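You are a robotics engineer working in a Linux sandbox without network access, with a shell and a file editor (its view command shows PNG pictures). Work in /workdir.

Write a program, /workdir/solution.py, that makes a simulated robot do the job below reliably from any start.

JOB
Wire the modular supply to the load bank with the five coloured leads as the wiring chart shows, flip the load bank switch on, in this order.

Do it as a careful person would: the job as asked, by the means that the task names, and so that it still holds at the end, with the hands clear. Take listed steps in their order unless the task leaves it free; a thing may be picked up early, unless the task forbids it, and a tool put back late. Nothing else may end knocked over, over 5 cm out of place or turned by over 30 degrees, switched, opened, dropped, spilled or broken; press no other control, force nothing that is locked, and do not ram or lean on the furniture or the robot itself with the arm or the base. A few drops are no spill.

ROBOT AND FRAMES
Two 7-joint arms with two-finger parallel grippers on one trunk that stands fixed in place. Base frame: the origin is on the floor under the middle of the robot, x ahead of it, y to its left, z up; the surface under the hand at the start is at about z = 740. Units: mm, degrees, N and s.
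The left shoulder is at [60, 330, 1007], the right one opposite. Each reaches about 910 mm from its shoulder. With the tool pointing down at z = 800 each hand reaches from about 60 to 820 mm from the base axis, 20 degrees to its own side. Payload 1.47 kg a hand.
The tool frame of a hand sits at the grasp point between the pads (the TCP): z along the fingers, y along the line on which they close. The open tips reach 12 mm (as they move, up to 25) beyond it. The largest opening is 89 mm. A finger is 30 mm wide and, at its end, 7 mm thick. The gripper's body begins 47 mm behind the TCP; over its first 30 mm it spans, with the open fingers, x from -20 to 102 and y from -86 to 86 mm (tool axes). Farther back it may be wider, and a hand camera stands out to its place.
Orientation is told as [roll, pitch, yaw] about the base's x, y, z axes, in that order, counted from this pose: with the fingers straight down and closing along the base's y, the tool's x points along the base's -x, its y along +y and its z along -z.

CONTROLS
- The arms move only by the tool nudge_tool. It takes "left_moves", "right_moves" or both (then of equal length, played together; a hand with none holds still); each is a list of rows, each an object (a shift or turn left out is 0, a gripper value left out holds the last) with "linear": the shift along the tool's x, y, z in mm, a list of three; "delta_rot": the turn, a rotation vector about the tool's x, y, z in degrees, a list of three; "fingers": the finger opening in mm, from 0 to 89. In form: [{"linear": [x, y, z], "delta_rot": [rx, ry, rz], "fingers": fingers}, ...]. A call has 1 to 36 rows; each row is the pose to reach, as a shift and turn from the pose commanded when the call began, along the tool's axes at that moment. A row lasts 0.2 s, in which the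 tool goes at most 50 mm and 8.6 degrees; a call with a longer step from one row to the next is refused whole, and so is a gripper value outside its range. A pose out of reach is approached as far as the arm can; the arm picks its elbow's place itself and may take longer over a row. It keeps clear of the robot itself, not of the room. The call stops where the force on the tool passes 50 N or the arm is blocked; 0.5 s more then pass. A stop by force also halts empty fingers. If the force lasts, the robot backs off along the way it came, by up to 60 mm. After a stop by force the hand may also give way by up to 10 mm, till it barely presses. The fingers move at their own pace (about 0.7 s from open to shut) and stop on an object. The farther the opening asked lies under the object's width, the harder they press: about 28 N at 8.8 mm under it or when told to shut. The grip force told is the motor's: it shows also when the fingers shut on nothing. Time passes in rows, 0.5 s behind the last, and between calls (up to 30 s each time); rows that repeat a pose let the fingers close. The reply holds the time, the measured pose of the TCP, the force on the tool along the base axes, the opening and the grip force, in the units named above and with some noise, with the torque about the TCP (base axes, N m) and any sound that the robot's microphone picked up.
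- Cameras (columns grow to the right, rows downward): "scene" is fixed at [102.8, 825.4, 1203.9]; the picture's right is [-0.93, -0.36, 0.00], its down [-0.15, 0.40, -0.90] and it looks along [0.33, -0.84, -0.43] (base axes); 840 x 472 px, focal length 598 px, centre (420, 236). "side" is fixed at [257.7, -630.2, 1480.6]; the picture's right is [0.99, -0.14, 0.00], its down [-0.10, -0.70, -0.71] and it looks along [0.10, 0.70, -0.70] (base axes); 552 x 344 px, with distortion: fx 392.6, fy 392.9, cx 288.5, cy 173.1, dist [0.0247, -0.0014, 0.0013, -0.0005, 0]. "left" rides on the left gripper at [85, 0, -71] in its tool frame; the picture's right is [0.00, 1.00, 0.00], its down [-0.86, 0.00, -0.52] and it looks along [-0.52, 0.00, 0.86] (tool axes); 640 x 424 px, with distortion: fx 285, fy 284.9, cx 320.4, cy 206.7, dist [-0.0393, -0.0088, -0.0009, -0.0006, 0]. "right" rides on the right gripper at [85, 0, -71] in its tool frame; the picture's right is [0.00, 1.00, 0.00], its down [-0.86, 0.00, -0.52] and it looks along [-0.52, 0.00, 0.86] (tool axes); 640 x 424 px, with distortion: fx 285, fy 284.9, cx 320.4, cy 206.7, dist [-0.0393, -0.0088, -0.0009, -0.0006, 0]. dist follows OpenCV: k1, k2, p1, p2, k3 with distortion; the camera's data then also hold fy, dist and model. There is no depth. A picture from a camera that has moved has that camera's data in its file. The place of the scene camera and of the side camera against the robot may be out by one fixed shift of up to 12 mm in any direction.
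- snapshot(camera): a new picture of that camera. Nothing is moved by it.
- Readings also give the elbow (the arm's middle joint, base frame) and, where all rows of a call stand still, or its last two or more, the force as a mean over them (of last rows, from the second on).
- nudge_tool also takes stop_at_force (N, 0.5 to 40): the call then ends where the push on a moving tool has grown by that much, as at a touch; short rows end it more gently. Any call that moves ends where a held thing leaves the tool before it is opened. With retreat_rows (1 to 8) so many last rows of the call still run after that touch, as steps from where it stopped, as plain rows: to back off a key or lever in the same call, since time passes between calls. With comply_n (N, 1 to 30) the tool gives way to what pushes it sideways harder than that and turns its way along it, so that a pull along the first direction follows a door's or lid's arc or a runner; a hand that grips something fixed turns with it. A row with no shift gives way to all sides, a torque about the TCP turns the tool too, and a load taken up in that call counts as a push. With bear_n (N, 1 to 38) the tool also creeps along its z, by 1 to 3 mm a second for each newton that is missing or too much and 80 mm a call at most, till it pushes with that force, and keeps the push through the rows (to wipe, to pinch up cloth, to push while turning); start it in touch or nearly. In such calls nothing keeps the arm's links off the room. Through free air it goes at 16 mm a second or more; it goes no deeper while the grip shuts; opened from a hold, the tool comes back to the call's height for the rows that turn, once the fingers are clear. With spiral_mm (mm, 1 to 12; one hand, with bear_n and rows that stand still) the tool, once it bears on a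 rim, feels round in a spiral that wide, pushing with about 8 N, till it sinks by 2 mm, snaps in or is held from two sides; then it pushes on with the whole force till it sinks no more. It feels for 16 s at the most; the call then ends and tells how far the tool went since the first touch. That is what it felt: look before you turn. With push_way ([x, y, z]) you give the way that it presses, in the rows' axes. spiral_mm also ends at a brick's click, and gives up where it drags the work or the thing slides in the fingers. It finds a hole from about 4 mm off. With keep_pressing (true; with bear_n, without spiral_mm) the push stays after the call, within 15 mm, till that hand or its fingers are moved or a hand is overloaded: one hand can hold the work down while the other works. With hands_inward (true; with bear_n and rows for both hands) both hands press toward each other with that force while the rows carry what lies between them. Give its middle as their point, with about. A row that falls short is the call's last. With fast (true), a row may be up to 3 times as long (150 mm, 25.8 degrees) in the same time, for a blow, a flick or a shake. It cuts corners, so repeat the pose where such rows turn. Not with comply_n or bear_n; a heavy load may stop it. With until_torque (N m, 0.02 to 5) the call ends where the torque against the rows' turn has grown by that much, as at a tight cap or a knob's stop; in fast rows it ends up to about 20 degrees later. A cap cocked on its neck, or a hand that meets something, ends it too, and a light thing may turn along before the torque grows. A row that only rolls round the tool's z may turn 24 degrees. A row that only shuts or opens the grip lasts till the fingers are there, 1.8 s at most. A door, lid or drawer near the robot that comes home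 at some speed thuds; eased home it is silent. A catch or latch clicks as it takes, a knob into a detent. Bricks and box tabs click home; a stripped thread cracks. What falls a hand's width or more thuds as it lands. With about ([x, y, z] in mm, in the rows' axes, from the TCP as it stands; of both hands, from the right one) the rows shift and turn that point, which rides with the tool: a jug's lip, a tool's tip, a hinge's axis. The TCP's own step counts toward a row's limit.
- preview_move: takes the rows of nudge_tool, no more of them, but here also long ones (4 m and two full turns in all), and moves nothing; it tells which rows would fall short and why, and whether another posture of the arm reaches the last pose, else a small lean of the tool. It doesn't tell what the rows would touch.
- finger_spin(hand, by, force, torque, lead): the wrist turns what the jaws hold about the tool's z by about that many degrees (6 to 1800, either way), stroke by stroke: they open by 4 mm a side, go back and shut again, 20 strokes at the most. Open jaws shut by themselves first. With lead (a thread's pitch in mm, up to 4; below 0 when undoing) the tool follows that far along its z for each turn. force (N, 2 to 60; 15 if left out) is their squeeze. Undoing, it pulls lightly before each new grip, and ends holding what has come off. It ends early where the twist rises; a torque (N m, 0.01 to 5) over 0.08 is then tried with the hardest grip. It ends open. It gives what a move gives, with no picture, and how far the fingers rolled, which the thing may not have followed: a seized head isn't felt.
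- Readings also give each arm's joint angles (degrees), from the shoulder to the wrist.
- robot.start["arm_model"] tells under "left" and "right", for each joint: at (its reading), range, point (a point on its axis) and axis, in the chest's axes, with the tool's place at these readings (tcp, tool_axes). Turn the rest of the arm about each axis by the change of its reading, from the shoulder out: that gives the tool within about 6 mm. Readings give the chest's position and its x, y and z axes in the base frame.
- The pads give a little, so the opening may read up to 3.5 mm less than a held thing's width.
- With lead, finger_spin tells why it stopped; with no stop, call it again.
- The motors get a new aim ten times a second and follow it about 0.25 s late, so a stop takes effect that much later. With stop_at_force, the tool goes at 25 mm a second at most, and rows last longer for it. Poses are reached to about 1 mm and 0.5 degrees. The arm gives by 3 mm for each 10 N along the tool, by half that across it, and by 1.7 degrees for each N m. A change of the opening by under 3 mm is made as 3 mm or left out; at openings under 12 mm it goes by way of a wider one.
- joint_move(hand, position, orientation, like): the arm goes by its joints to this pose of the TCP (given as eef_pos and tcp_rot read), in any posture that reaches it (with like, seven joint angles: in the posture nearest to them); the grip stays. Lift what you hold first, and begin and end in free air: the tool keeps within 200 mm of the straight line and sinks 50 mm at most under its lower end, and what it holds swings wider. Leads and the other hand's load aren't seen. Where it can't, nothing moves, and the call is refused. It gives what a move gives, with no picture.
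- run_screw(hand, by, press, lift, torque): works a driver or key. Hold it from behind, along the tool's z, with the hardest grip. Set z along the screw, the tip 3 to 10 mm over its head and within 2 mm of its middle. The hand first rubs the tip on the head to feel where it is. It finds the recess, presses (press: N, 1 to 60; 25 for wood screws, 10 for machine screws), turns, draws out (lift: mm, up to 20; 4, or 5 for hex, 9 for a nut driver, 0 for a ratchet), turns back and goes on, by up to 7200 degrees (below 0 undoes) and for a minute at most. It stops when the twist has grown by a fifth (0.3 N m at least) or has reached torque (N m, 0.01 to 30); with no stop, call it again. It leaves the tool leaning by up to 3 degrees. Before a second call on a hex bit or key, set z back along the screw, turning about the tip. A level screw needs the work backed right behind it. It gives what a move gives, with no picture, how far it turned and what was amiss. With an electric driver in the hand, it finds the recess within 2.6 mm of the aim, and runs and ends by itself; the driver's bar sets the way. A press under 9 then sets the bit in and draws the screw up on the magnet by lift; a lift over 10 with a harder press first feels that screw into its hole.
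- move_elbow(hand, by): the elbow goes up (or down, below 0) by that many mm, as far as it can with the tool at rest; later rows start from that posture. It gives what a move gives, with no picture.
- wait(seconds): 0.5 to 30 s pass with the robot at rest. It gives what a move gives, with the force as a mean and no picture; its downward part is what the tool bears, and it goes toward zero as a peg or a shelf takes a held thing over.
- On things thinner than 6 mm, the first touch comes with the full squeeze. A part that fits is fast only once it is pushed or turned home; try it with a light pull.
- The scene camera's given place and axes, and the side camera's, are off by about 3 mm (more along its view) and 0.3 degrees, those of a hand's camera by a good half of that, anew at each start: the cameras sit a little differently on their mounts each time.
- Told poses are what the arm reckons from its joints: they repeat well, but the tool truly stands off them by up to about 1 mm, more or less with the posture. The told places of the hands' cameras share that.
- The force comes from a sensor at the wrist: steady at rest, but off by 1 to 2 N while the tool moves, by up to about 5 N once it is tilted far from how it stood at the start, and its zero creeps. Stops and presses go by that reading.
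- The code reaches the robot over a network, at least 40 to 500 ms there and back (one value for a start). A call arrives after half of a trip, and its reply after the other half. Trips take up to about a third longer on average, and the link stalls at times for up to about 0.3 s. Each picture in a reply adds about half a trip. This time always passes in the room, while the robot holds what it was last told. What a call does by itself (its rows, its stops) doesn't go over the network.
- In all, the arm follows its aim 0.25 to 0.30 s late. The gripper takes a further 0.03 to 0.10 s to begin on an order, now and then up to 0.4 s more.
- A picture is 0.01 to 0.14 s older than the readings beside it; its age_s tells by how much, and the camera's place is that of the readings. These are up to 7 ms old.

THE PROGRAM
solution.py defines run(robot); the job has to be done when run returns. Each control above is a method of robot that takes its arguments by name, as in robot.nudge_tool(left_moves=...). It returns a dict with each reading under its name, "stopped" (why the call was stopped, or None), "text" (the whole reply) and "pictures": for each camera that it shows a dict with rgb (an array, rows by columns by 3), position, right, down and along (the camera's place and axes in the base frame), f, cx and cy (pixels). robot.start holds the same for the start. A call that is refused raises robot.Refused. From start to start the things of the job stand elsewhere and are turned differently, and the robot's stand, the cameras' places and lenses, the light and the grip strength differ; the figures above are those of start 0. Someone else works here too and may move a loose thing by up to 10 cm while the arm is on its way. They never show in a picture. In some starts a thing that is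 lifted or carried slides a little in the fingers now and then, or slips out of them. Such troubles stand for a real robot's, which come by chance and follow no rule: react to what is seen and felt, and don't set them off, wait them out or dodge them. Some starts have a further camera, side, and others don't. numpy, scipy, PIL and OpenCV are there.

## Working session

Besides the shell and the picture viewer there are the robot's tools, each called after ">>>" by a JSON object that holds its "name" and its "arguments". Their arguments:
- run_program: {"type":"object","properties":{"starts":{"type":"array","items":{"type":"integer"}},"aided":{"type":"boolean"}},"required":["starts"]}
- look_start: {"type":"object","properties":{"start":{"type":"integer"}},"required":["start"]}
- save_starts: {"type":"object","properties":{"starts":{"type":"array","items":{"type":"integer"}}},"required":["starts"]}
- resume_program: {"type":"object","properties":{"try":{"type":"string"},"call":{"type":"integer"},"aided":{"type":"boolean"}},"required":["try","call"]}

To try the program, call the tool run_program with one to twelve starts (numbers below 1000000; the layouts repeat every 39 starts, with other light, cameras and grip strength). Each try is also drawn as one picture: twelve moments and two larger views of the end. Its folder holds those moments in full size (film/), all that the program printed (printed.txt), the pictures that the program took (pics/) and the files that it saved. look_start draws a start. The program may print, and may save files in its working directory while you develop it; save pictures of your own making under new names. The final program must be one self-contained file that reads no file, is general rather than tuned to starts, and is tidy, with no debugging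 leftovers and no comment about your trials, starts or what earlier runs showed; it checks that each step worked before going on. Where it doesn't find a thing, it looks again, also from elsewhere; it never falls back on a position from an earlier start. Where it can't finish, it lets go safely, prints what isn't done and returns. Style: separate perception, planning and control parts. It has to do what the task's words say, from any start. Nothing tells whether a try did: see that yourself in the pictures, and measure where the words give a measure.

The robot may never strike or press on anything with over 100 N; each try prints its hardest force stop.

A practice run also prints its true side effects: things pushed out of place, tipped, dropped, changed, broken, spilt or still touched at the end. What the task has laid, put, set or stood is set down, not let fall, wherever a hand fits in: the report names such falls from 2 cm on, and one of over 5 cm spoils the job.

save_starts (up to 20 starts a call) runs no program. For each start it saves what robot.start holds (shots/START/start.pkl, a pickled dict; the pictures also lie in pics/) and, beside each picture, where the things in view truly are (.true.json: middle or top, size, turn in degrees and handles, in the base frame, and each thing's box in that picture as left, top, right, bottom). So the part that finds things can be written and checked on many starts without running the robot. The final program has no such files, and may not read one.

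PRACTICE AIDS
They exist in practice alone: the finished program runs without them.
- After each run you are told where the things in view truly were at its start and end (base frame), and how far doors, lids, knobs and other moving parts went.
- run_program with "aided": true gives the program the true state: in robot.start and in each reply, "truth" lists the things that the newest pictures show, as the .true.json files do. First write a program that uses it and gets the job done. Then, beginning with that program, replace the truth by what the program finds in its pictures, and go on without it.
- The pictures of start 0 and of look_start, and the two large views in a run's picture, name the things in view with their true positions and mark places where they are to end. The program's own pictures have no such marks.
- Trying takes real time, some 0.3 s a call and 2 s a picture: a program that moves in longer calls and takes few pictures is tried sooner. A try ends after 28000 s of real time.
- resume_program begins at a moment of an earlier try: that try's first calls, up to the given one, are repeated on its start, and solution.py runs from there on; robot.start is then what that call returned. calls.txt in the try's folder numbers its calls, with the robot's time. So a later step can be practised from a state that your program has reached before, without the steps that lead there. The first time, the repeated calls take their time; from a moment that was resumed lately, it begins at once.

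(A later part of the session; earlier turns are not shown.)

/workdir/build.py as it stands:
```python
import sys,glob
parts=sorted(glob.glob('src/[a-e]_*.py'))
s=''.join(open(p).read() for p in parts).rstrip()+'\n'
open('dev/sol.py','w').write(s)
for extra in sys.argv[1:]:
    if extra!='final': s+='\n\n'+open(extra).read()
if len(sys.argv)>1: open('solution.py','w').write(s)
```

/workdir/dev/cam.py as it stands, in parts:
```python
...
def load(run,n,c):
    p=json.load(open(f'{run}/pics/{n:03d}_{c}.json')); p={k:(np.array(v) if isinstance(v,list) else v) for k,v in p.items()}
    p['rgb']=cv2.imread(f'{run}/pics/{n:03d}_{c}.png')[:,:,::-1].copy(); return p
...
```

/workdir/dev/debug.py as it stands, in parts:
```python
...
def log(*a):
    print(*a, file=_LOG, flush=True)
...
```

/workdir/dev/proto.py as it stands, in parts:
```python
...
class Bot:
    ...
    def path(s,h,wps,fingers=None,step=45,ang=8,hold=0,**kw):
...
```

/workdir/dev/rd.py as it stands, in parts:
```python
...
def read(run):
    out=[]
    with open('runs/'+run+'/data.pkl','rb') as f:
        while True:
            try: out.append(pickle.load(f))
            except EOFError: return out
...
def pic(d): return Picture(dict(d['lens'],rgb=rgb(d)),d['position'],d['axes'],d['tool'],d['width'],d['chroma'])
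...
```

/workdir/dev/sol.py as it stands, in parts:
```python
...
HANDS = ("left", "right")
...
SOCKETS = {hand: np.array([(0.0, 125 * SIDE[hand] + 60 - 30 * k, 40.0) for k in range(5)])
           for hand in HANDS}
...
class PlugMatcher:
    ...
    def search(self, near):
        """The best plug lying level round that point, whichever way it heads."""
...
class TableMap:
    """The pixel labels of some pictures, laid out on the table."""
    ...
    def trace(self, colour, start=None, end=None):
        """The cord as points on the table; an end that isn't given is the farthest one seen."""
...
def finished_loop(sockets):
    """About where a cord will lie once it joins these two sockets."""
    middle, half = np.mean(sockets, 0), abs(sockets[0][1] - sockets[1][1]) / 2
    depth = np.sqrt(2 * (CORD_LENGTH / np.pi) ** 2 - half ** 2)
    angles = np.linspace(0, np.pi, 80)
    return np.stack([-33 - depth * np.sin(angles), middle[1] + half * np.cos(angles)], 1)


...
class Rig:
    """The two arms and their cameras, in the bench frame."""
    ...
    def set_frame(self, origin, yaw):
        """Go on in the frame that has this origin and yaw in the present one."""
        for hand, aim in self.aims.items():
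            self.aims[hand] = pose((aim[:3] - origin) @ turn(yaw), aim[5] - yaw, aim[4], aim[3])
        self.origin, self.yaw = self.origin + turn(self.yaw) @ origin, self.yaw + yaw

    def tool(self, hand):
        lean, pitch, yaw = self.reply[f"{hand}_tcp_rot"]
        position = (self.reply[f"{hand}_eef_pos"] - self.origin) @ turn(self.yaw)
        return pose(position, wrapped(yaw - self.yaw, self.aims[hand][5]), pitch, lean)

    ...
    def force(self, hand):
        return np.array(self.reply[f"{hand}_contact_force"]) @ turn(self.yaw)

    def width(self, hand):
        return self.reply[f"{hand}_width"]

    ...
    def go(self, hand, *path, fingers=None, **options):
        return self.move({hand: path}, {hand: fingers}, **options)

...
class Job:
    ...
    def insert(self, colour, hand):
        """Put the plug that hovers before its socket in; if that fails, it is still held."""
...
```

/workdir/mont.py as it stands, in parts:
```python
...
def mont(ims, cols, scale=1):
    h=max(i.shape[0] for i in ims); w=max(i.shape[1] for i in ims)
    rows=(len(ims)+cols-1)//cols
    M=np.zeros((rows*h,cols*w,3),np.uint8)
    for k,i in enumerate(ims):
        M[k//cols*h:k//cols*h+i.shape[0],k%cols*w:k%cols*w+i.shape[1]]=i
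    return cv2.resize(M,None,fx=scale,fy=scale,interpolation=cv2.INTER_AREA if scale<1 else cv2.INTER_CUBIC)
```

```bash
cd /workdir && grep -n "stopped" runs/022_start799950/log.txt | grep -v "changed by as" | cut -c1-330; grep -n "stopped" runs/022_start799950/log.txt | grep -v " insert " | cut -c1-260; head -c 1200 runs/022_start799950/calls.txt; ls runs/022_start799950
```

```text
478:    mv 393.1 grip left [-120.3  136.7   31.     0.     0.    89.5] err [ 5.1 -0.7  6.7 -0.5 -0.4  0.1] F [-0.9 -0.7  6.3] w 17.7 g 1.3 J4 154.5 J7 -62.8 E [ 107.  307. 1300.]  stopped in row 1 (left hand): the force on the tool passed its limit a
208:    mv 159.6 close_on left [-99.1 165.4  32.2   0.    0.   79. ] err [ 0.7  0.4 10.5 -0.4 -0.3  0. ] F [1.4 0.6 2. ] w 26.0 g 0.2 J4 153.8 J7 -79.2 E [ 107.  312. 1300.]  stopped in row 1 (left hand): the force on the tool changed by as much
444:    mv 361.5 close_on right [-109.8 -187.4   22.5    0.     0.   -71.2] err [ 0.  -0.1  2.2  0.   0.2 -0.3] F [-0.5 -0.1  0.3] w 17.7 g 0.0 J4 150.6 J7 -84.2 E [ 121. -276. 1293.]  stopped in row 1 (right hand): the force on the tool changed by as muc
478:    mv 393.1 grip left [-120.3  136.7   31.     0.     0.    89.5] err [ 5.1 -0.7  6.7 -0.5 -0.4  0.1] F [-0.9 -0.7  6.3] w 17.7 g 1.3 J4 154.5 J7 -62.8 E [ 107.  307. 1300.]  stopped in row 1 (left hand): the force on the tool passed its limit a
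512:    mv 421.9 close_on right [-147.8 -165.4   22.5    0.     0.   -92. ] err [-0.2 -0.5  2.3 -0.2 -0.4 -0.1] F [-0.4 -0.5  0.3] w 18.1 g 0.0 J4 154.4 J7 -52.4 E [ 111. -288. 1297.]  stopped in row 1 (right hand): the force on the tool changed by as muc
517:    mv 431.7 lower_to right [ -98.  -169.6   26.5    0.     0.   -92. ] err [ 1.  -0.5  3.5  0.1  0.3 -0.2] F [ 0.6 -0.5  2. ] w 4.4 g 27.6 J4 146.9 J7 -60.5 E [ 130. -273. 1291.]  stopped in row 1 (right hand): the force on the tool changed by as muc
1 1.6 s nudge_tool
2 1.7 s snapshot
3 1.9 s snapshot
4 3.6 s nudge_tool
5 3.7 s snapshot
6 4.0 s snapshot
7 6.4 s nudge_tool
8 6.5 s snapshot
9 6.7 s snapshot
10 8.2 s nudge_tool
11 8.3 s snapshot
12 8.5 s snapshot
13 10.2 s nudge_tool
14 10.3 s snapshot
15 10.5 s snapshot
16 12.9 s nudge_tool
17 13.0 s snapshot
18 15.5 s nudge_tool
19 15.6 s snapshot
20 15.8 s snapshot
21 17.1 s nudge_tool
22 17.2 s snapshot
23 17.4 s snapshot
24 22.5 s nudge_tool
25 22.6 s snapshot
26 22.9 s snapshot
27 24.3 s nudge_tool
28 24.4 s snapshot
29 25.4 s nudge_tool
30 27.8 s nudge_tool
31 28.8 s nudge_tool
32 30.2 s nudge_tool
33 31.5 s nudge_tool
34 31.6 s snapshot
35 32.5 s nudge_tool
36 35.0 s nudge_tool
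37 36.0 s nudge_tool
38 37.4 s nudge_tool
39 48.1 s nudge_tool
40 48.2 s snapshot
41 50.0 s nudge_tool
42 51.0 s nudge_tool
43 52.4 s nudge_tool
44 53.5 s nudge_tool
45 54.5 s nudge_tool
46 55.5 s nudge_tool
47 56.5 s nudge_tool
48 57.5 s nudge_tool
49 58.9 s nudge_tool
50 60.1 s nudge_tool
51 60.2 s snapshot
52 62.0 s nudge_tool
53 63.1 s nudge_tool
54 64.4 s nudge_tool
55 65.4 s nudge_tool
56 66.5 s nudge_tool
57 67.5 s nudge_tool
58 68.5 s nudge_tool
59 69.5 s nudge_tool
60 69.6 s snapshot
61 70calls.txt
data.pkl
film
film.png
log.txt
pics
printed.txt
solution.py
```

```bash
cd /workdir && sed -n 466,490p runs/022_start799950/log.txt | cut -c1-250; grep -n " 39[0-9]\.\| 38[5-9]\." runs/022_start799950/calls.txt; python3 dev/rd.py 022_start799950 82,86,87,88,89,91 2 1
```

```text
    mv 384.1 choose_grasps right [-107.2 -369.9  135.     0.     0.   -72. ] err [ 0.4  0.   0.5 -0.2 -0.1  0.1] F [-0.3 -0.5  0.1] w 25.6 g 0.1 J4 153.7 J7 -89.8 E [   4. -421. 1285.]  
  PIC 86 choose_grasps left
PLUG_IN_VIEW [<plug [-117.6  144.2    7. ] h 449.5 p 0.0 r 0 s 0.76>, .] 
  PIC 87 choose_grasps right
PLUG_IN_VIEW [<plug [-122.6 -314.     7. ] h 288.0 p 0.0 r 0 s 1.04>, .] 
CHOOSE_GRASPS [<yellow ready left [-117.7  137.2   32.     0.     0.    89.5] risk 2.62 cost 2.62 along 7.0>, <yellow ready right [-124.7 -307.3   32.     0.     0.   -72. ] risk 0.00 cost 0.00 along 7.0>] 
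    mv 386.1 take left [-117.7  137.2   87.     0.     0.    89.5] err [ 0.   0.1 -0.9 -0.2 -0.3  0.1] F [-0.3  0.2 -0.2] w 26.0 g 0.0 J4 153.3 J7 -63.4 E [  64.  328. 1305.]  
  PIC 88 take left
CORRECT True <plug [-117.2  144.1    7. ] h 449.5 p 0.0 r 0 s 0.68> 
    mv 387.2 take left [-117.3  137.1   72.     0.     0.    89.5] err [ 0.8  0.1 -0.5 -0.2 -0.3  0.1] F [-0.4  0.   0.2] w 26.0 g 0.0 J4 153.7 J7 -63.5 E [  77.  322. 1304.]  
    mv 389.6 close_on left [-117.3  137.1   32.     0.     0.    89.5] err [ 3.   0.3  1.  -0.5 -0.3  0.1] F [2.5 0.7 2.6] w 26.4 g 0.9 J4 154.6 J7 -63.1 E [ 112.  305. 1299.]  
    mv 390.6 trim left [-120.3  136.7   31.     0.     0.    89.5] err [ 4.1  0.8  1.8 -0.7 -0.3  0.1] F [3.6 1.4 2.8] w 26.8 g 1.9 J4 155.0 J7 -62.8 E [ 110.  305. 1299.]  
    mv 393.1 grip left [-120.3  136.7   31.     0.     0.    89.5] err [ 5.1 -0.7  6.7 -0.5 -0.4  0.1] F [-0.9 -0.7  6.3] w 17.7 g 1.3 J4 154.5 J7 -62.8 E [ 107.  307. 1300.]  stopped in row 1 (left hand): the force on the tool passed its limit a
TAKE 17.70 <yellow ready left [-117.3  137.1   32.     0.     0.    89.5] risk 2.62 cost 2.62 along 7.0>
LAYING_POSE [-160.1  136.    32.     0.     0.    89.6] 
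    mv 397.6 lower_to left [-160.1  136.    54.     0.     0.    89.6] err [-0.   1.  -2.5 -0.5  0.3 -0. ] F [ 0.2 -0.2  0.2] w 17.3 g 0.0 J4 162.3 J7 -61.0 E [  60.  328. 1305.]  
    mv 399.0 lower_to left [-160.1  136.    32.     0.     0.    89.6] err [ 0.1  1.1 -3.3 -0.5  0.3 -0. ] F [-0.1  0.1  0.2] w 17.3 g 0.0 J4 162.6 J7 -60.8 E [  84.  315. 1303.]  
    mv 400.4 grip left [-160.1  136.    32.     0.     0.    89.6] err [-0.   1.  -3.3 -0.5  0.3 -0. ] F [-0.4 -0.2 -0.1] w 26.0 g 0.0 J4 162.7 J7 -60.8 E [  84.  315. 1303.]  
    mv 401.9 rise left [-160.1  136.   135.     0.     0.    89.6] err [-1.1  1.7 -3.1 -0.5  0.3 -0. ] F [-0.1 -0.1 -0.1] w 26.0 g 0.1 J4 158.0 J7 -61.3 E [  -8.  365. 1295.]  
    mv 405.3 survey left [-45. 200. 275.   0.  12.   0.] err [ 1.5 -0.8 -0.1 -0.1  0.3  0.2] F [ 0.  -0.1 -0.1] w 26.0 g 0.2 J4 114.3 J7 -166.2 E [  83.  340. 1304.]  
    mv 405.3 survey right [ -45. -200.  275.    0.   12.    0.] err [-0.1  1.4 -0.3 -0.1  0.1  0.2] F [-0.1  0.  -0.3] w 25.6 g 0.0 J4 110.0 J7 -157.4 E [ 103. -325. 1302.]  
    mv 406.7 open_wide left [-45. 200. 275.   0.  12.   0.] err [ 1.1 -0.5 -0.3 -0.1  0.3  0.1] F [ 0.2 -0.1 -0.2] w 88.7 g 0.0 J4 114.4 J7 -166.3 E [  83.  340. 1304.]  
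    mv 406.7 open_wide right [ -45. -200.  275.    0.   12.    0.] err [-0.2  1.3 -0.3 -0.1  0.1  0.2] F [-0.2  0.1 -0.3] w 88.7 g 0.0 J4 110.0 J7 -157.4 E [ 103. -325. 1302.]  
  PIC 89 survey left
  PIC 90 survey right
308:308 386.1 s nudge_tool
309:309 386.2 s snapshot
310:310 387.2 s nudge_tool
311:311 389.6 s nudge_tool
312:312 390.6 s nudge_tool
313:313 393.1 s nudge_tool
314:314 397.6 s nudge_tool
315:315 399.0 s nudge_tool
```

View /workdir/v/a.png

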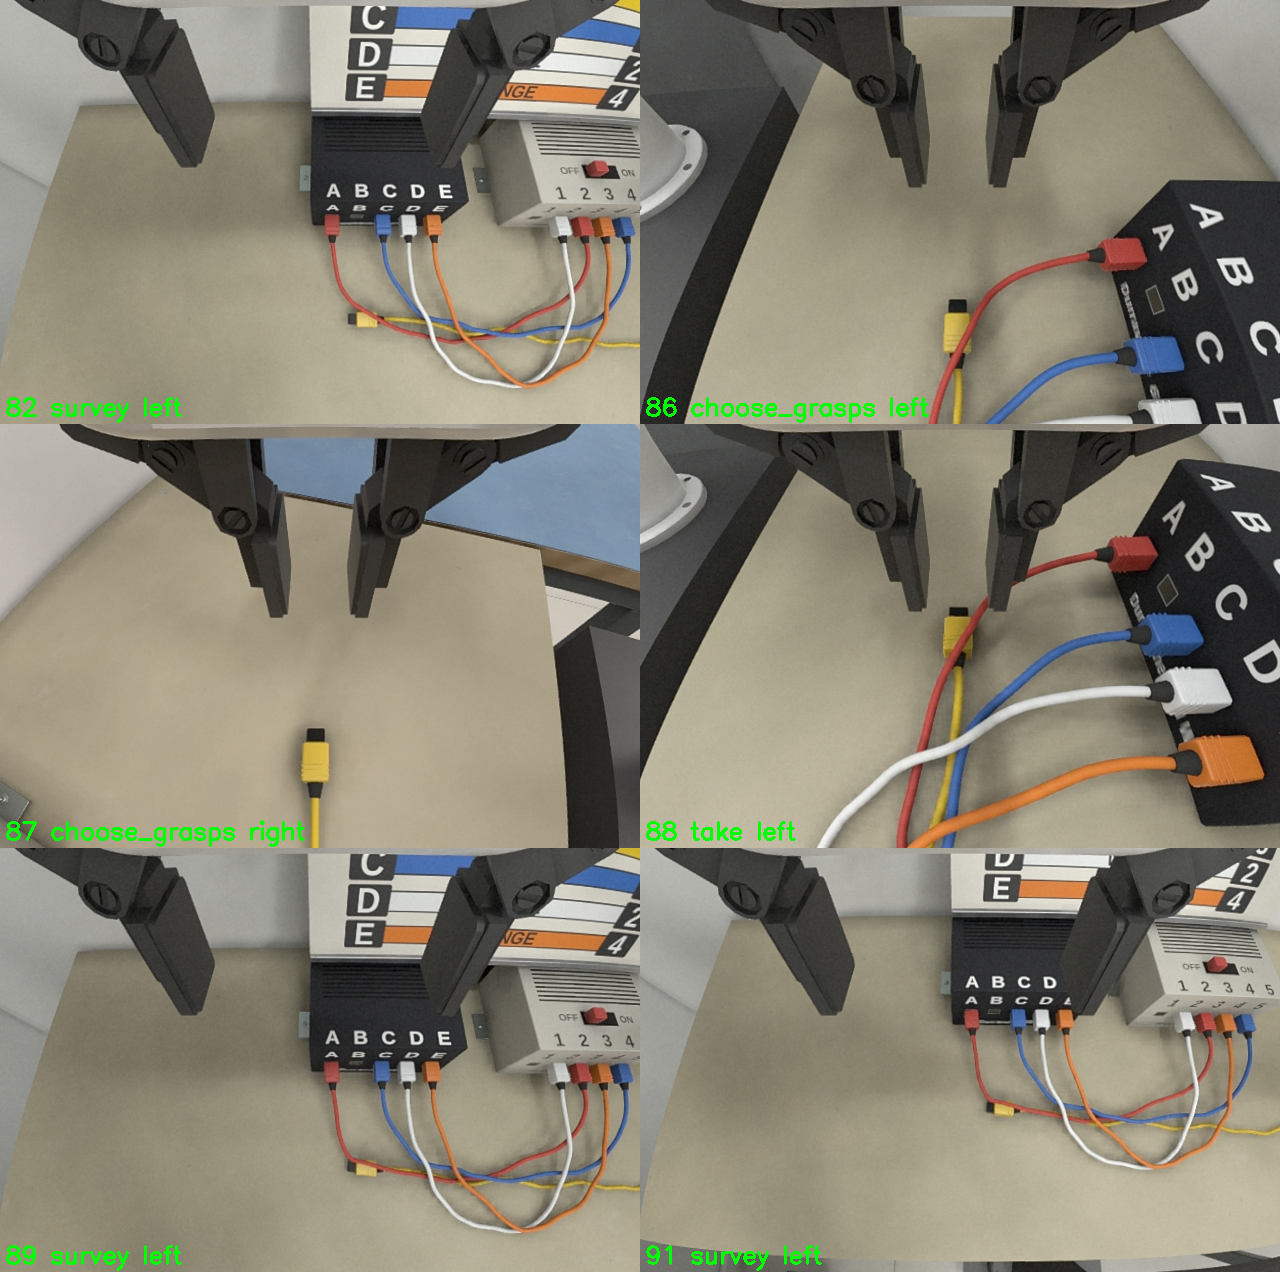

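```bash
cd /workdir && cat > dev/grips.py <<'E'
import sys,glob,re,numpy as np
np.set_printoptions(precision=1,suppress=True)
def vec(s): return np.array(list(map(float,s.split())))
MV=re.compile(r'mv ([\d.]+) (\w+) (left|right) \[(.*?)\] err \[(.*?)\] F \[(.*?)\] w ([\d.-]+) g ([\d.-]+)(.*)')
rows=[]
for pat in sys.argv[1:]:
  for f in sorted(glob.glob(f'runs/{pat}*/log.txt')):
    seq=[]; pic=None
    for l in open(f):
        m=MV.search(l)
        if 'PIC' in l and ' take ' in l: pic=int(l.split()[1])
        if m: seq.append(m)
        if l.startswith('TAKE'):
            t=re.search(r'TAKE (\S+) <(\w+) (\w+) (\w+) \[(.*?)\] risk ([\d.]+) cost ([\d.]+) along ([\d.-]+)',l)
            co=[k for k,m in enumerate(seq) if m[2]=='close_on']
            if co and t[3]!='cord':
                k=co[0]; F0=vec(seq[k-1][6]); m=seq[k]; g=next((x for x in seq[k:] if x[2]=='grip'),None)
                rows.append((f[5:-8],pic,t[2],t[3],t[1],float(t[6]),vec(m[5])[:3],vec(m[6])-F0,'stop' if 'stopped' in m[9] else '',vec(g[6])-F0,'LIMIT' if 'limit' in g[9] else ''))
            seq=[]
        elif l.startswith(('CHOOSE','INSERT')): seq=[]
print(len(rows))
calm=np.array([np.linalg.norm(r[7]) for r in rows if r[5]<0.3]); print('calm F',np.percentile(calm,[50,90,99,100]))
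for r in rows:
    if r[5]>=1.5 or np.linalg.norm(r[7])>1.5 or r[8] or np.linalg.norm(r[9])>5: print(*r)
E
python3 dev/grips.py 018 019 020 021 022
```

```text
740
calm F [0.3 0.7 2.2 3.2]
018_start27 80 blue ready None 0.37 [-0.8 -0.6 -0.2] [-0.2  0.3  0. ]  [-1.5  0.6  7.3] 
018_start31 34 yellow ready 17.20 0.22 [ 1.  -0.6  0.7] [1.2 0.2 1.9]  [1.4 0.2 3. ] 
018_start36 25 yellow ready 17.20 0.64 [ 0.6 -0.2  2. ] [-0.1  0.  -0.2] stop [-0.2  0.1  0.1] 
018_start36 41 red body None 0.06 [-0.6 -0.7  2.2] [-0.4  0.9  2.6] stop [-5.2  1.9  9.2] 
019_start1001 79 yellow ready None 2.78 [1.1 0.4 8.7] [1.  0.5 2.1] stop [0.9 0.5 1.8] 
019_start1006 36 yellow ready 17.20 0.21 [ 0.6 -0.5  1.4] [2.  0.8 2.4]  [3.1 1.1 2.7] 
019_start1007 121 yellow ready None 3.6 [ 0.6 -0.3  5.7] [-0.2  0.5  1.5] stop [-0.5  0.   1.3] 
019_start1007 127 yellow ready None 3.51 [0.6 0.2 5.2] [-0.5  0.4  2.7] stop [-0.5  0.   2.5] 
019_start1007 133 yellow body None 3.39 [ 1.9 -0.4  4.1] [0.3 0.7 2.4] stop [0.3 0.5 2.2] 
019_start1007 139 yellow body None 3.39 [-0.1  1.   7.8] [-0.3  0.3  1.1] stop [-0.3  0.2  0.9] 
019_start1007 145 yellow body None 3.48 [ 1.8 -0.6  4.3] [0.3 0.4 0.9] stop [0.3 0.2 0.5] 
019_start1007 151 yellow body None 2.76 [0.1 0.2 7.9] [-0.1 -0.1  0.2] stop [-0.2  0.1 -0.1] 
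019_start1007 163 yellow ready 18.80 0.57 [-0.5 -0.5  0.8] [-0.1 -1.   1.9]  [0.1 0.6 1.1] 
019_start1007 181 yellow ready None 0.02 [-0.2 -0.1 -0.2] [0.1 0.  0.3]  [-1.4  0.7  5.2] 
019_start1007 187 yellow body None 0.05 [ 0.2 -0.6 -0.1] [-0.1  0.1  0.2]  [-0.6 -1.4  8.3] 
019_start1007 223 yellow ready None 0.07 [ 1.  -0.8 13.4] [-0.6  0.2  2.2] stop [0.8 0.3 2.4] 
019_start1007 229 yellow body None 0.06 [-1.1  3.1 11. ] [-0.5  1.   0.6] stop [0.  0.7 0.2] 
019_start1008 55 yellow ready 17.20 0.1 [ 0.5 -0.1  0.6] [ 0.5 -0.3  1.7]  [-0.3 -0.2 -0.1] 
019_start1009 76 blue ready None 0.59 [2.3 1.6 3.3] [0.7 0.6 1.5] stop [ 0.5 -1.6  1.8] 
019_start1009 82 blue body None 0.64 [0.2 0.3 1.1] [1.  1.4 1.6]  [-0.2  0.6  1.9] 
019_start1009 88 blue body 18.00 0.8 [-0.2 -0.8  1.2] [-0.4 -0.5  2.5] stop [ 0.1 -1.6  2. ] 
019_start1011 30 red body 18.20 0.08 [0.4 0.2 1.6] [-0.2  1.   2.4] stop [-0.1  0.   0.1] 
020_start1013 43 red ready 17.20 1.79 [ 0.2  0.8 -0.4] [ 0.   0.  -0.2]  [ 0.2  0.  -0.1] 
020_start1019 17 yellow body None 0.8 [-1.9  0.3  1.1] [-0.3  0.   0.3] stop [-2.   0.   6.1] 
020_start1022 36 yellow body None 0.02 [2.7 1.7 8.5] [-0.8  0.1  1. ] stop [-0.3 -0.3  0.7] 
021_start1023 37 yellow ready 17.10 1.0 [ 1.3 -0.2  2. ] [-0.2 -0.3  1.9] stop [-0.4 -0.5  2.5] 
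021_start1025 55 red ready None 0.07 [ 0.3  0.3 14.4] [ 1.1 -0.1  2.1] stop [0.8 0.  2.1] 
021_start1026 29 yellow ready 17.10 0.25 [0.4 0.2 1. ] [1.  0.1 1.4]  [0.1 0.5 3.1] 
021_start1027 36 red body 17.10 0.08 [0.3 0.6 1.1] [1.4 0.1 2. ]  [-0.3  0.   0.8] 
021_start1029 17 white body None 0.41 [-1.1 -0.4  2.6] [-0.4 -0.8  3.2] stop [-4.1 -1.3 10. ] 
021_start1034 72 red ready 17.30 0.76 [-1.2 -0.1  0.4] [-0.6  0.2  2.2]  [-0.1 -0.3 -0.1] 
021_start1034 95 blue ready 16.70 0.35 [ 1.7 -0.2  1. ] [0.4 0.2 3.7]  [2.9 0.8 4.1] 
022_start322171 36 yellow ready 17.00 0.24 [0.2 0.1 0.3] [1.2 0.3 1.7]  [1.5 0.5 1.8] 
022_start330352 74 blue ready 17.20 0.42 [-2.3  0.7  1.7] [0.6 0.2 1.7] stop [-0.2 -0.1  0.8] 
022_start462096 56 blue ready None 0.2 [ 2.3 -0.2  6.2] [-0.7  0.3  1.2] stop [-0.7  0.   0.8] 
022_start799950 42 yellow ready None 2.72 [ 0.7  0.4 10.5] [1.4 0.8 2. ] stop [1.1 0.7 1.9] 
022_start799950 88 yellow ready 17.70 2.62 [3.  0.3 1. ] [2.9 0.7 2.4]  [-0.5 -0.7  6.1] LIMIT
022_start799950 102 yellow ready 16.70 2.5 [ 0.5 -0.3 -0.5] [ 0.  -0.2 -0.2]  [ 0.3  0.3 -0.4] 
022_start833267 44 blue ready 17.20 0.62 [0.2 0.4 0.7] [-0.7 -0.4  3.4]  [-0.7  0.2  3.2] 
022_start833267 63 yellow ready None 2.58 [-0.1  0.1 13. ] [-0.4  0.   0.3] stop [-0.4  0.   0.1] 
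022_start886261 43 red ready 17.10 0.81 [-0.7 -1.   3.5] [-0.4 -0.2  1.6] stop [ 0.1 -0.2  1. ] 
022_start886261 50 white ready 16.80 0.49 [0.4 0.  0.3] [0.9 0.  2.3]  [ 0.8 -0.3  2.3] 
022_start949442 56 orange ready 17.20 0.6 [0.9 0.5 1.2] [-0.6 -0.1  3.3]  [ 1.4 -0.5  5. ] 
022_start949442 79 yellow ready None 2.77 [2.2 0.9 8.2] [0.8 0.1 2.1] stop [0.8 0.  1.9] 
022_start949442 86 yellow body None 1.94 [ 0.9 -0.   7.1] [0.4 0.3 0.8] stop [-0.2 -0.1  0. ] 
022_start949442 100 yellow ready None 1.52 [0.7 1.3 7.4] [-0.2  0.   0.1] stop [ 0.  -0.1  0. ] 
022_start949442 107 yellow ready 17.20 0.76 [ 0.9 -0.4  0.5] [0.9 0.6 1.7]  [0.1 0.4 0. ] 
022_start951857 48 yellow ready 16.80 0.64 [-0.3 -1.2  1.1] [0.3 0.3 1.9]  [-0.9  0.2  0.6] 
```

```bash
cd /workdir && cat > dev/bur.py <<'E'
import sys,glob,re; sys.path.insert(0,'dev')
from rd import *
W={'red':(0,2),'yellow':(1,0),'blue':(2,4),'white':(3,1),'orange':(4,3)}
N={c[0]:c for c in W}
L={c:finished_loop([SOCKETS[h][W[c][k]] for k,h in enumerate(HANDS)]) for c in W}
nr=0
for pat in sys.argv[1:]:
  for f in sorted(glob.glob(f'runs/{pat}*/log.txt')):
    R=[]; last=0; nr+=1
    for l in open(f):
        if 'PIC' in l and 'survey' in l: last=int(l.split()[1])
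        if l.startswith('NEXT_COLOUR'):
            R.append(dict(i=last-3,c=l.split()[1],ends=[(N[m[1]],np.array([float(m[2]),float(m[3])])) for m in re.finditer(r'(\w):\[\s*(-?[\d.]+)\s+(-?[\d.]+)\s*\]',l)],ins=0,ch=''))
        if l.startswith('INSERT True'): R[-1]['ins']+=1
        if l.startswith('CHOOSE_GRASPS'): R[-1]['ch']=' '.join(f"{m[1][:2]}{m[2][0]}{m[3]}" for m in re.finditer(r'<\w+ (\w+) (\w+) \[.*?\] risk ([\d.]+)',l))
    for k,r in enumerate(R):
        if r['ins']:
            for c,p in r['ends']:
                if c==r['c']: continue
                ds=np.linalg.norm(L[r['c']]-p,axis=1); d=ds.min(); q=L[r['c']][ds.argmin()]; mid=np.array([-33,L[r['c']][:,1].mean()])
                if d<40:
                    later=[x for x in R[k+1:] if x['c']==c]
                    print(f[5:-8],r['i'],r['c'],'over',c,p,'d %+.0f'%(d*np.sign(np.linalg.norm(p-mid)-np.linalg.norm(q-mid))),'rounds',len(later),later[0]['ch'] if later else '')
print(nr)
E
python3 dev/bur.py 018 019 020 021 022 | sort -k8,8 | awk '{print}' 
```

```text
60
022_start833267 11 red over blue [ -37. -103.] d -22 rounds 3 rel0.00 cor0.00
018_start32 28 yellow over blue [ -36. -104.] d +39 rounds 2 rel0.00 cor0.00
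018_start32 9 red over blue [ -37. -104.] d -21 rounds 2 rel0.00 cor0.00
019_start1007 11 red over blue [ -36. -105.] d -20 rounds 2 rel0.00 cor0.00
020_start1046 11 red over blue [ -36. -106.] d -19 rounds 2 rel0.00 cor0.00
018_start21 9 red over yellow [-97. 178.] d +16 rounds 3 cor0.00 rer0.00
018_start27 37 red over blue [-111.   45.] d -34 rounds 5 rel0.37 rer0.00
018_start27 61 white over blue [-122.   48.] d -30 rounds 5 rel0.37 rer0.00
018_start29 16 red over yellow [-136.   96.] d +3 rounds 1 rel0.89 rer0.00
018_start29 28 blue over yellow [-141.  104.] d +38 rounds 1 rel0.89 rer0.00
018_start30 38 yellow over red [-139.  105.] d -17 rounds 1 rel0.00 rer0.00
018_start30 58 blue over red [-139.  106.] d +37 rounds 1 rel0.00 rer0.00
018_start31 16 red over yellow [-114.  184.] d +31 rounds 1 rel0.22 rer0.00
018_start33 23 red over yellow [-69. 180.] d +3 rounds 1 rel0.82 rer0.00
018_start34 29 blue over orange [-142. -125.] d +18 rounds 1 rel0.00 rer0.00
018_start36 49 blue over red [-120.  115.] d +29 rounds 1 rel0.20 rer0.00
018_start37 16 red over yellow [-175.   34.] d +30 rounds 1 rel0.15 rer0.00
018_start38 23 red over yellow [-113.  139.] d +1 rounds 1 rel0.94 rer0.00
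019_start1000 11 yellow over blue [-153.  117.] d +1 rounds 1 rel0.41 rer0.00
019_start1000 11 yellow over red [-63. 167.] d +14 rounds 2 col0.00 rer0.00
019_start1000 11 yellow over white [-131.  174.] d +39 rounds 2 rel0.09 rer0.00
019_start1000 30 red over blue [-152.  117.] d +24 rounds 1 rel0.41 rer0.00
019_start1000 30 red over white [-131.  174.] d +36 rounds 2 rel0.09 rer0.00
019_start1001 18 blue over orange [-130. -169.] d +32 rounds 1 rel0.00 rer0.60
019_start1001 18 blue over red [-104.   44.] d -25 rounds 2 rel0.76 rer0.00
019_start1001 37 red over yellow [-105.  169.] d +14 rounds 5 rel2.78 rer0.00
019_start1003 56 blue over red [-65. 149.] d +29 rounds 4 rer0.00
019_start1004 25 red over yellow [-135.   98.] d +1 rounds 1 rel0.53 rer0.00
019_start1005 52 yellow over red [-165.  135.] d +23 rounds 1 rel0.00 rer0.00
019_start1006 18 red over yellow [-115.  182.] d +30 rounds 1 rel0.21 rer0.00
019_start1007 104 orange over yellow [-116.   44.] d -4 rounds 23 rel3.60
019_start1007 92 white over yellow [-116.   42.] d -38 rounds 23 rel3.60
019_start1008 25 red over yellow [-69. 181.] d +4 rounds 1 rel0.10 rer0.00
019_start1009 30 blue over orange [-141. -124.] d +17 rounds 1 rel0.00 rer0.00
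020_start1012 18 red over yellow [-178.   36.] d +33 rounds 1 rel0.15 rer0.00
020_start1013 25 blue over red [-117.   32.] d -18 rounds 1 rel1.79 rer0.00
020_start1013 37 red over yellow [-141.  142.] d +25 rounds 1 rel0.35 rer0.00
020_start1014 18 yellow over red [-77. 152.] d +2 rounds 2 col0.00 rer0.00
020_start1014 30 blue over red [-77. 152.] d +36 rounds 2 col0.00 rer0.00
020_start1015 18 red over blue [-146.  131.] d +24 rounds 1 rel0.19 rer0.00
020_start1018 18 yellow over blue [-138.  164.] d +33 rounds 1 rel0.00 rer0.00
020_start1018 18 yellow over red [-96. 116.] d -28 rounds 1 rel0.00 rer0.00
020_start1018 30 red over blue [-138.  164.] d +35 rounds 1 rel0.00 rer0.00
020_start1020 18 red over yellow [-94. 126.] d -23 rounds 1 rel0.00 rer0.00
020_start1020 30 yellow over white [-191.  123.] d +32 rounds 1 rel0.39 rer0.00
020_start1046 37 blue over yellow [-101.   51.] d -25 rounds 1 rel0.93 rer0.00
021_start1023 18 red over yellow [-115. -121.] d +30 rounds 2 rel0.00 rer1.00
021_start1024 30 blue over orange [-137. -156.] d +30 rounds 1 rel0.00 rer0.22
021_start1025 25 yellow over blue [-172.  129.] d +23 rounds 1 rel0.60 rer0.00
021_start1025 25 yellow over red [-92. 148.] d +2 rounds 3 rel0.07 rer0.00
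021_start1026 11 red over yellow [-119.  179.] d +31 rounds 1 rel0.25 rer0.00
021_start1031 25 red over yellow [-128.  -85.] d +16 rounds 1 rel0.00 rer0.73
021_start1032 30 blue over yellow [-130. -171.] d +34 rounds 1 rel0.00 rer0.00
021_start1034 53 yellow over blue [-164.  144.] d +29 rounds 1 rel0.35 rer0.00
022_start322171 18 red over yellow [-115.  183.] d +31 rounds 1 rel0.24 rer0.00
022_start330352 18 yellow over blue [-140.  155.] d +26 rounds 2 cor0.00 rer0.00
022_start330352 37 red over blue [-143.  155.] d +34 rounds 2 cor0.00 rer0.00
022_start40979 18 red over yellow [-137.   98.] d +3 rounds 1 rel0.36 rer0.00
022_start40979 30 blue over yellow [-141.  106.] d +39 rounds 1 rel0.36 rer0.00
022_start462096 18 red over blue [-89. 201.] d +31 rounds 3 rel0.20 rer0.00
022_start598953 40 blue over red [-141.  105.] d +38 rounds 1 rel0.79 rer0.00
022_start681280 32 red over white [-65. 209.] d +29 rounds 1 rel0.27 rer0.00
022_start681280 32 red over yellow [-124.  143.] d +12 rounds 1 rel0.00 rer0.00
022_start799950 11 red over yellow [-97. 179.] d +17 rounds 5 rel2.72 rer0.00
022_start833267 37 blue over yellow [-97.  83.] d -10 rounds 2 rel2.58 rer0.00
022_start833267 48 blue over yellow [-98.  83.] d -9 rounds 2 rel2.58 rer0.00
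022_start886261 25 yellow over blue [-152.  113.] d -3 rounds 1 rel0.44 rer0.00
022_start886261 25 yellow over white [-131.  172.] d +37 rounds 1 rel0.49 rer0.00
022_start886261 44 white over red [-101.   46.] d -39 rounds 1 rel0.00 rer0.00
022_start886261 56 red over blue [-153.  113.] d +23 rounds 1 rel0.44 rer0.00
022_start949442 18 blue over orange [-130. -169.] d +32 rounds 1 rel0.00 rer0.60
022_start949442 18 blue over red [-100.   43.] d -29 rounds 2 rel0.91 rer0.00
022_start949442 37 red over yellow [-105.  168.] d +13 rounds 5 rel2.77 rer0.00
022_start951857 11 red over yellow [-80. 117.] d -39 rounds 1 rel0.64 rer0.00
022_start951857 30 white over yellow [-97. 108.] d +20 rounds 1 rel0.64 rer0.00
```

```bash
cd /workdir && cat > dev/loops.py <<'E'
import sys,glob,re; sys.path.insert(0,'dev')
from rd import *
W={'red':(0,2),'yellow':(1,0),'blue':(2,4),'white':(3,1),'orange':(4,3)}
S={c:[SOCKETS[h][W[c][k]] for k,h in enumerate(HANDS)] for c in W}
out={c:[] for c in W}
for f in sorted(glob.glob('runs/02[0-2]*/log.txt')):
    D=read(f[5:-8]); n={c:0 for c in W}; done=set()
    for l in open(f):
        if l.startswith('INSERT True'): n[l.split()[2]]+=1
        if 'PIC' in l and 'survey' in l:
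            new=[c for c in W if n[c]==2 and c not in done]
            if new:
                i=int(l.split()[1]); m=TableMap([pic(d) for d in D[i:i+4]])
                for c in new:
                    done.add(c); out[c].append(m.trace(c,S[c][0]-[35,0,0],S[c][1]-[35,0,0]))
pickle.dump(out,open('/tmp/loops.pkl','wb'))
E
python3 dev/loops.py; cat > /tmp/pl.py <<'E'
import sys; sys.path.insert(0,'dev')
from rd import *
W={'red':(0,2),'yellow':(1,0),'blue':(2,4),'white':(3,1),'orange':(4,3)}
S={c:[SOCKETS[h][W[c][k]] for k,h in enumerate(HANDS)] for c in W}
out=pickle.load(open('/tmp/loops.pkl','rb')); ims=[]
for c in W:
    im=np.full((340,660,3),255,np.uint8); px=lambda q:np.stack([330-1.4*q[:,1],-1.4*q[:,0]],1).astype(np.int32)
    for l in out[c]: cv2.polylines(im,[px(l)],False,(120,120,120),1)
    cv2.polylines(im,[px(finished_loop(S[c]))],False,(0,0,255),2); cv2.putText(im,c,(5,25),0,.8,(0,0,0),2); ims.append(im)
cv2.imwrite('v/a.png',mont(ims,2,1))
E
python3 /tmp/pl.py
```

```text
(no output)
```

View /workdir/v/a.png

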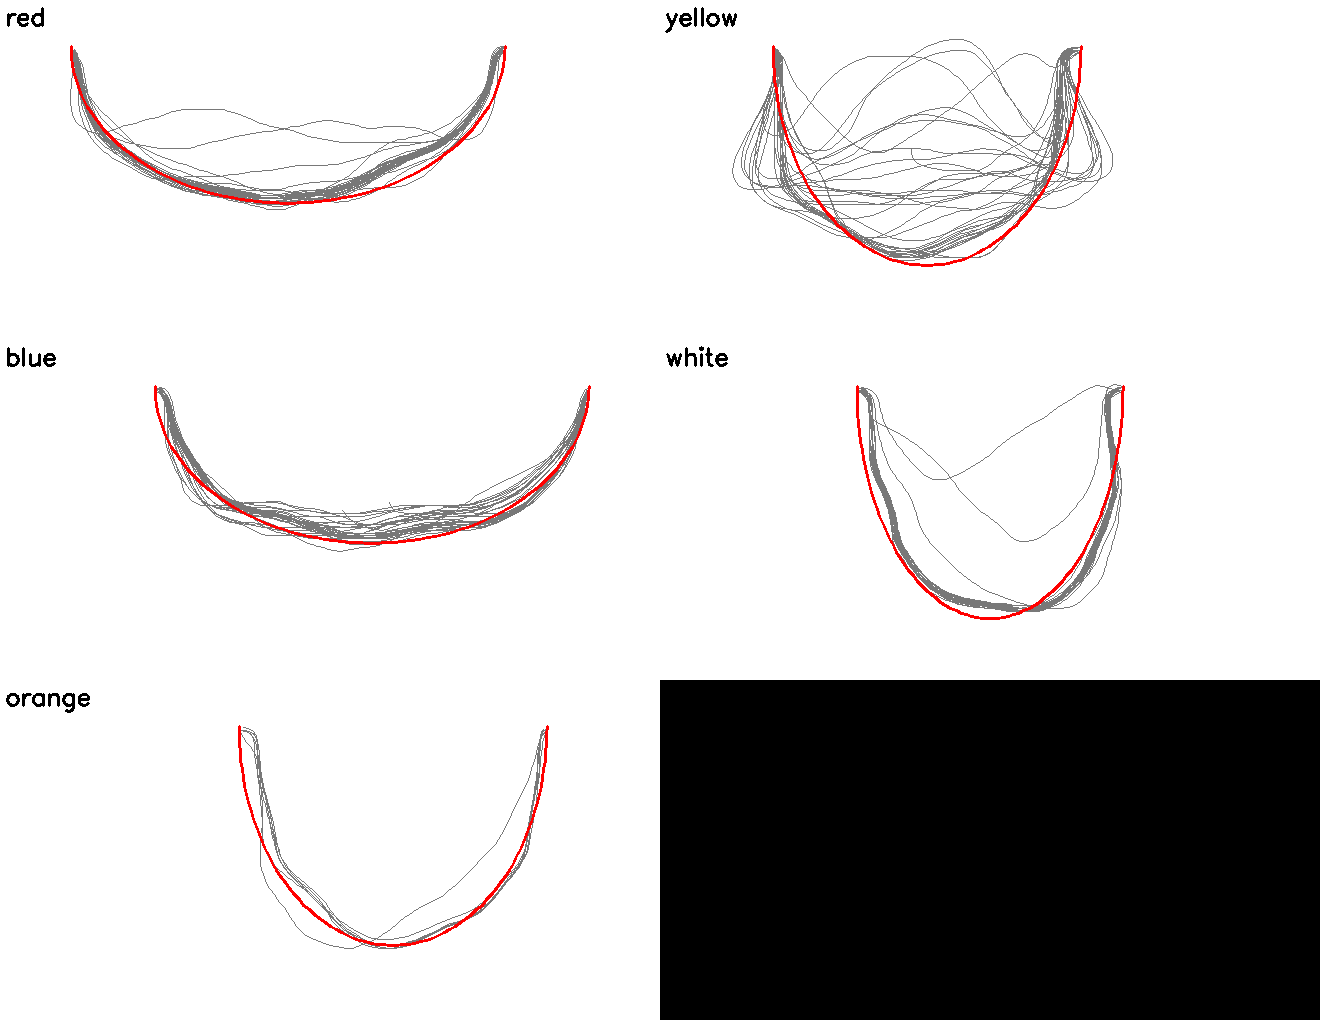

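```bash
cd /workdir && grep "^END" runs/022_start799950/log.txt && cat > dev/exp_grip.py <<'E'
np.set_printoptions(precision=1, suppress=True, linewidth=200)
def run(robot):
    rig = Rig(robot); rig.aims['left'][5] = 89
    rig.set_frame(np.array([487.6, 40.0, 740.0]), 0.0)
    h = 'left'
    def say(tag): print(tag, rig.tool(h), 'F', rig.force(h), 'M', np.array(rig.reply['left_moment']) * 100, 'w', rig.width(h), 'g', rig.reply['left_grip_force'], (rig.reply['stopped'] or '')[:150])
    say('start')
    for w in (23, 20, 17, 14, 0):
        rig.go(h, rig.aims[h], fingers=w, hold=1); say(f'w{w}')
        if rig.reply['stopped']: print(rig.reply['text']); break
E
python3 build.py dev/exp_grip.py
```

```text
END 531.0 real 944.9395086765289 cpu 19.527867514 origin [486.3  40.1 740. ] 0.0
```

>>> {"name": "resume_program", "arguments": {"try": "022_start799950", "call": 312}}

```text
start 799950: the program ran to its end; ended at 406 s after 5 calls; force stops 0; side effects: lt yellow lead a is still touched; lt red lead is still touched; picture: runs/023_start799950/film.png
truly, at the start (base frame, mm): red supply lead middle [415.0, -68.0, 745.0]; red lead plug middle [404.0, 165.0, 747.0], turned 5.0 degrees; red lead plug middle [417.0, -301.0, 747.0], turned -178.0 degrees; yellow supply lead middle [387.0, -15.0, 743.0]; yellow lead plug middle [391.0, 218.0, 747.0], turned 0.0 degrees; yellow lead plug middle [398.0, -248.0, 747.0], turned -171.0 degrees; blue supply lead middle [397.0, 8.0, 744.0]; blue lead plug middle [331.0, 231.0, 747.0], turned 11.0 degrees; blue lead plug middle [453.0, -218.0, 747.0], turned -171.0 degrees; white supply lead middle [286.0, -47.0, 743.0]; white lead plug middle [272.0, 186.0, 747.0], turned 3.0 degrees; white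 lead plug middle [299.0, -280.0, 747.0], turned -177.0 degrees; orange supply lead middle [243.0, 74.0, 743.0]; orange lead plug middle [226.0, 306.0, 747.0], turned 5.0 degrees; orange lead plug middle [264.0, -159.0, 747.0], turned -175.0 degrees; load bank switch middle [528.0, -73.0, 833.0], slid to 0.0 (shut 0.0, open 24.0)
truly, at the end (base frame, mm): red supply lead middle [388.0, 69.0, 759.0]; red lead plug middle [475.0, 224.0, 779.0], turned -87.0 degrees; red lead plug middle [476.0, -85.0, 780.0], turned -91.0 degrees; yellow supply lead middle [351.0, -47.0, 743.0]; yellow lead plug middle [371.0, 185.0, 747.0], turned 0.0 degrees; yellow lead plug middle [365.0, -277.0, 747.0], turned -162.0 degrees; blue supply lead middle [385.0, 8.0, 762.0]; blue lead plug middle [476.0, 165.0, 780.0], turned -90.0 degrees; blue lead plug middle [476.0, -145.0, 779.0], turned -91.0 degrees; white supply lead middle [362.0, 34.0, 760.0]; white lead plug middle [476.0, 135.0, 780.0], turned -90.0 degrees; white lead plug middle [476.0, -55.0, 780.0], turned -90.0 degrees; orange supply lead middle [364.0, -7.0, 761.0]; orange lead plug middle [476.0, 105.0, 780.0], turned -90.0 degrees; orange lead plug middle [476.0, -115.0, 779.0], turned -90.0 degrees; load bank switch middle [528.0, -73.0, 833.0], slid to 0.0 (shut 0.0, open 24.0)
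truly, parts that move: load bank switch slides from 0 (shut) to 24 (open) mm: 0 at the start, 0 to 0 on the way, 0 at the end
start [-117.4  137.5   32.7   -0.7   -0.3   89.6] F [3.6 1.4 2.8] M [ 11. -15.  -4.] w 26.8 g 2.0 
w23 [-117.   137.1   33.1   -0.9   -0.1   89.7] F [4.3 1.5 3.1] M [ 20. -14.  -5.] w 23.6 g 2.5 
w20 [-117.   137.3   32.7   -0.8   -0.3   89.7] F [4.5 2.1 3.8] M [ 16. -14.  -8.] w 21.3 g 4.8 
w17 [-116.9  137.3   32.9   -1.    -0.4   89.7] F [5.  2.2 2.5] M [ 17. -19.  -9.] w 19.9 g 9.3 
w14 [-117.3  137.2   33.    -0.9   -0.3   89.7] F [5.4 2.3 2.3] M [ 13. -17.  -8.] w 19.6 g 15.2 
w0 [-117.3  137.1   33.    -1.    -0.1   89.7] F [5.5 2.2 1.8] M [ 16. -13.  -8.] w 18.8 g 28.0
```

```bash
cd /workdir && sed -i 's/for w in (23, 20, 17, 14, 0):/for w in (0, 26, 0, 26, 0, 26, 0):/; s/hold=1); say/hold=2); say/; s/if rig.reply\[.stopped.\]: print(rig.reply\[.text.\]); break/if rig.reply["stopped"]: print(rig.reply["stopped"])/' dev/exp_grip.py && python3 build.py dev/exp_grip.py && tail -5 solution.py
```

```text
    def say(tag): print(tag, rig.tool(h), 'F', rig.force(h), 'M', np.array(rig.reply['left_moment']) * 100, 'w', rig.width(h), 'g', rig.reply['left_grip_force'], (rig.reply['stopped'] or '')[:150])
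    say('start')
    for w in (0, 26, 0, 26, 0, 26, 0):
        rig.go(h, rig.aims[h], fingers=w, hold=2); say(f'w{w}')
        if rig.reply["stopped"]: print(rig.reply["stopped"])
```

>>> {"name": "resume_program", "arguments": {"try": "022_start799950", "call": 312}}

```text
start 799950: the program ran to its end; ended at 403 s after 7 calls; force stops 1, the hardest at 334 N; side effects: lt red lead is still touched; picture: runs/024_start799950/film.png
truly, at the start (base frame, mm): red supply lead middle [415.0, -68.0, 745.0]; red lead plug middle [404.0, 165.0, 747.0], turned 5.0 degrees; red lead plug middle [417.0, -301.0, 747.0], turned -178.0 degrees; yellow supply lead middle [387.0, -15.0, 743.0]; yellow lead plug middle [391.0, 218.0, 747.0], turned 0.0 degrees; yellow lead plug middle [398.0, -248.0, 747.0], turned -171.0 degrees; blue supply lead middle [397.0, 8.0, 744.0]; blue lead plug middle [331.0, 231.0, 747.0], turned 11.0 degrees; blue lead plug middle [453.0, -218.0, 747.0], turned -171.0 degrees; white supply lead middle [286.0, -47.0, 743.0]; white lead plug middle [272.0, 186.0, 747.0], turned 3.0 degrees; white lead plug middle [299.0, -280.0, 747.0], turned -177.0 degrees; orange supply lead middle [243.0, 74.0, 743.0]; orange lead plug middle [226.0, 306.0, 747.0], turned 5.0 degrees; orange lead plug middle [264.0, -159.0, 747.0], turned -175.0 degrees; load bank switch middle [528.0, -73.0, 833.0], slid to 0.0 (shut 0.0, open 24.0)
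truly, at the end (base frame, mm): red supply lead middle [390.0, 75.0, 759.0]; red lead plug middle [475.0, 224.0, 779.0], turned -86.0 degrees; yellow supply lead middle [349.0, -49.0, 743.0]; yellow lead plug middle [367.0, 184.0, 747.0], turned -3.0 degrees; yellow lead plug middle [365.0, -278.0, 747.0], turned -161.0 degrees; blue supply lead middle [385.0, 9.0, 760.0]; blue lead plug middle [476.0, 165.0, 780.0], turned -90.0 degrees; blue lead plug middle [476.0, -145.0, 779.0], turned -91.0 degrees; white supply lead middle [362.0, 33.0, 759.0]; white lead plug middle [476.0, 135.0, 780.0], turned -90.0 degrees; orange supply lead middle [364.0, -8.0, 761.0]; orange lead plug middle [476.0, 105.0, 780.0], turned -90.0 degrees; orange lead plug middle [476.0, -115.0, 779.0], turned -90.0 degrees; load bank switch middle [528.0, -73.0, 833.0], slid to 0.0 (shut 0.0, open 24.0)
truly, parts that move: load bank switch slides from 0 (shut) to 24 (open) mm: 0 at the start, 0 to 0 on the way, 0 at the end
start [-117.4  137.5   32.7   -0.7   -0.3   89.6] F [3.6 1.4 2.8] M [ 11. -15.  -4.] w 26.8 g 2.0 
w0 [-116.2  135.7   37.8   -0.5   -0.4   89.6] F [-0.9 -0.7  6.3] M [ 5. 12. -1.] w 17.7 g 0.9 stopped in row 1 (left hand): the force on the tool passed its limit at 334 N (the readings are from after the stop); the commanded pose is now the me
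stopped in row 1 (left hand): the force on the tool passed its limit at 334 N (the readings are from after the stop); the commanded pose is now the measured one
w26 [-114.4  135.9   40.2   -0.7   -0.3   89.6] F [0.6 0.2 2.3] M [ 3.  4. -1.] w 26.0 g 0.1 
w0 [-114.7  135.7   38.9   -0.7   -0.3   89.6] F [ 0.6  0.  -0.1] M [ 5. -2. -2.] w 4.4 g 27.6 
w26 [-114.7  135.7   38.9   -0.7   -0.3   89.6] F [ 0.1 -0.1 -0.3] M [3. 2. 0.] w 26.0 g 0.0 
w0 [-114.6  135.8   39.    -0.8   -0.3   89.6] F [ 0.3  0.1 -0.1] M [ 2. -1. -1.] w 4.4 g 27.4 
w26 [-114.6  135.8   39.    -0.8   -0.3   89.6] F [ 0.  -0.1 -0.4] M [2. 0. 0.] w 26.4 g 0.1 
w0 [-114.6  135.8   39.    -0.8   -0.4   89.6] F [ 0.1 -0.4 -0.4] M [ 7. -3. -1.] w 4.4 g 28.2
```

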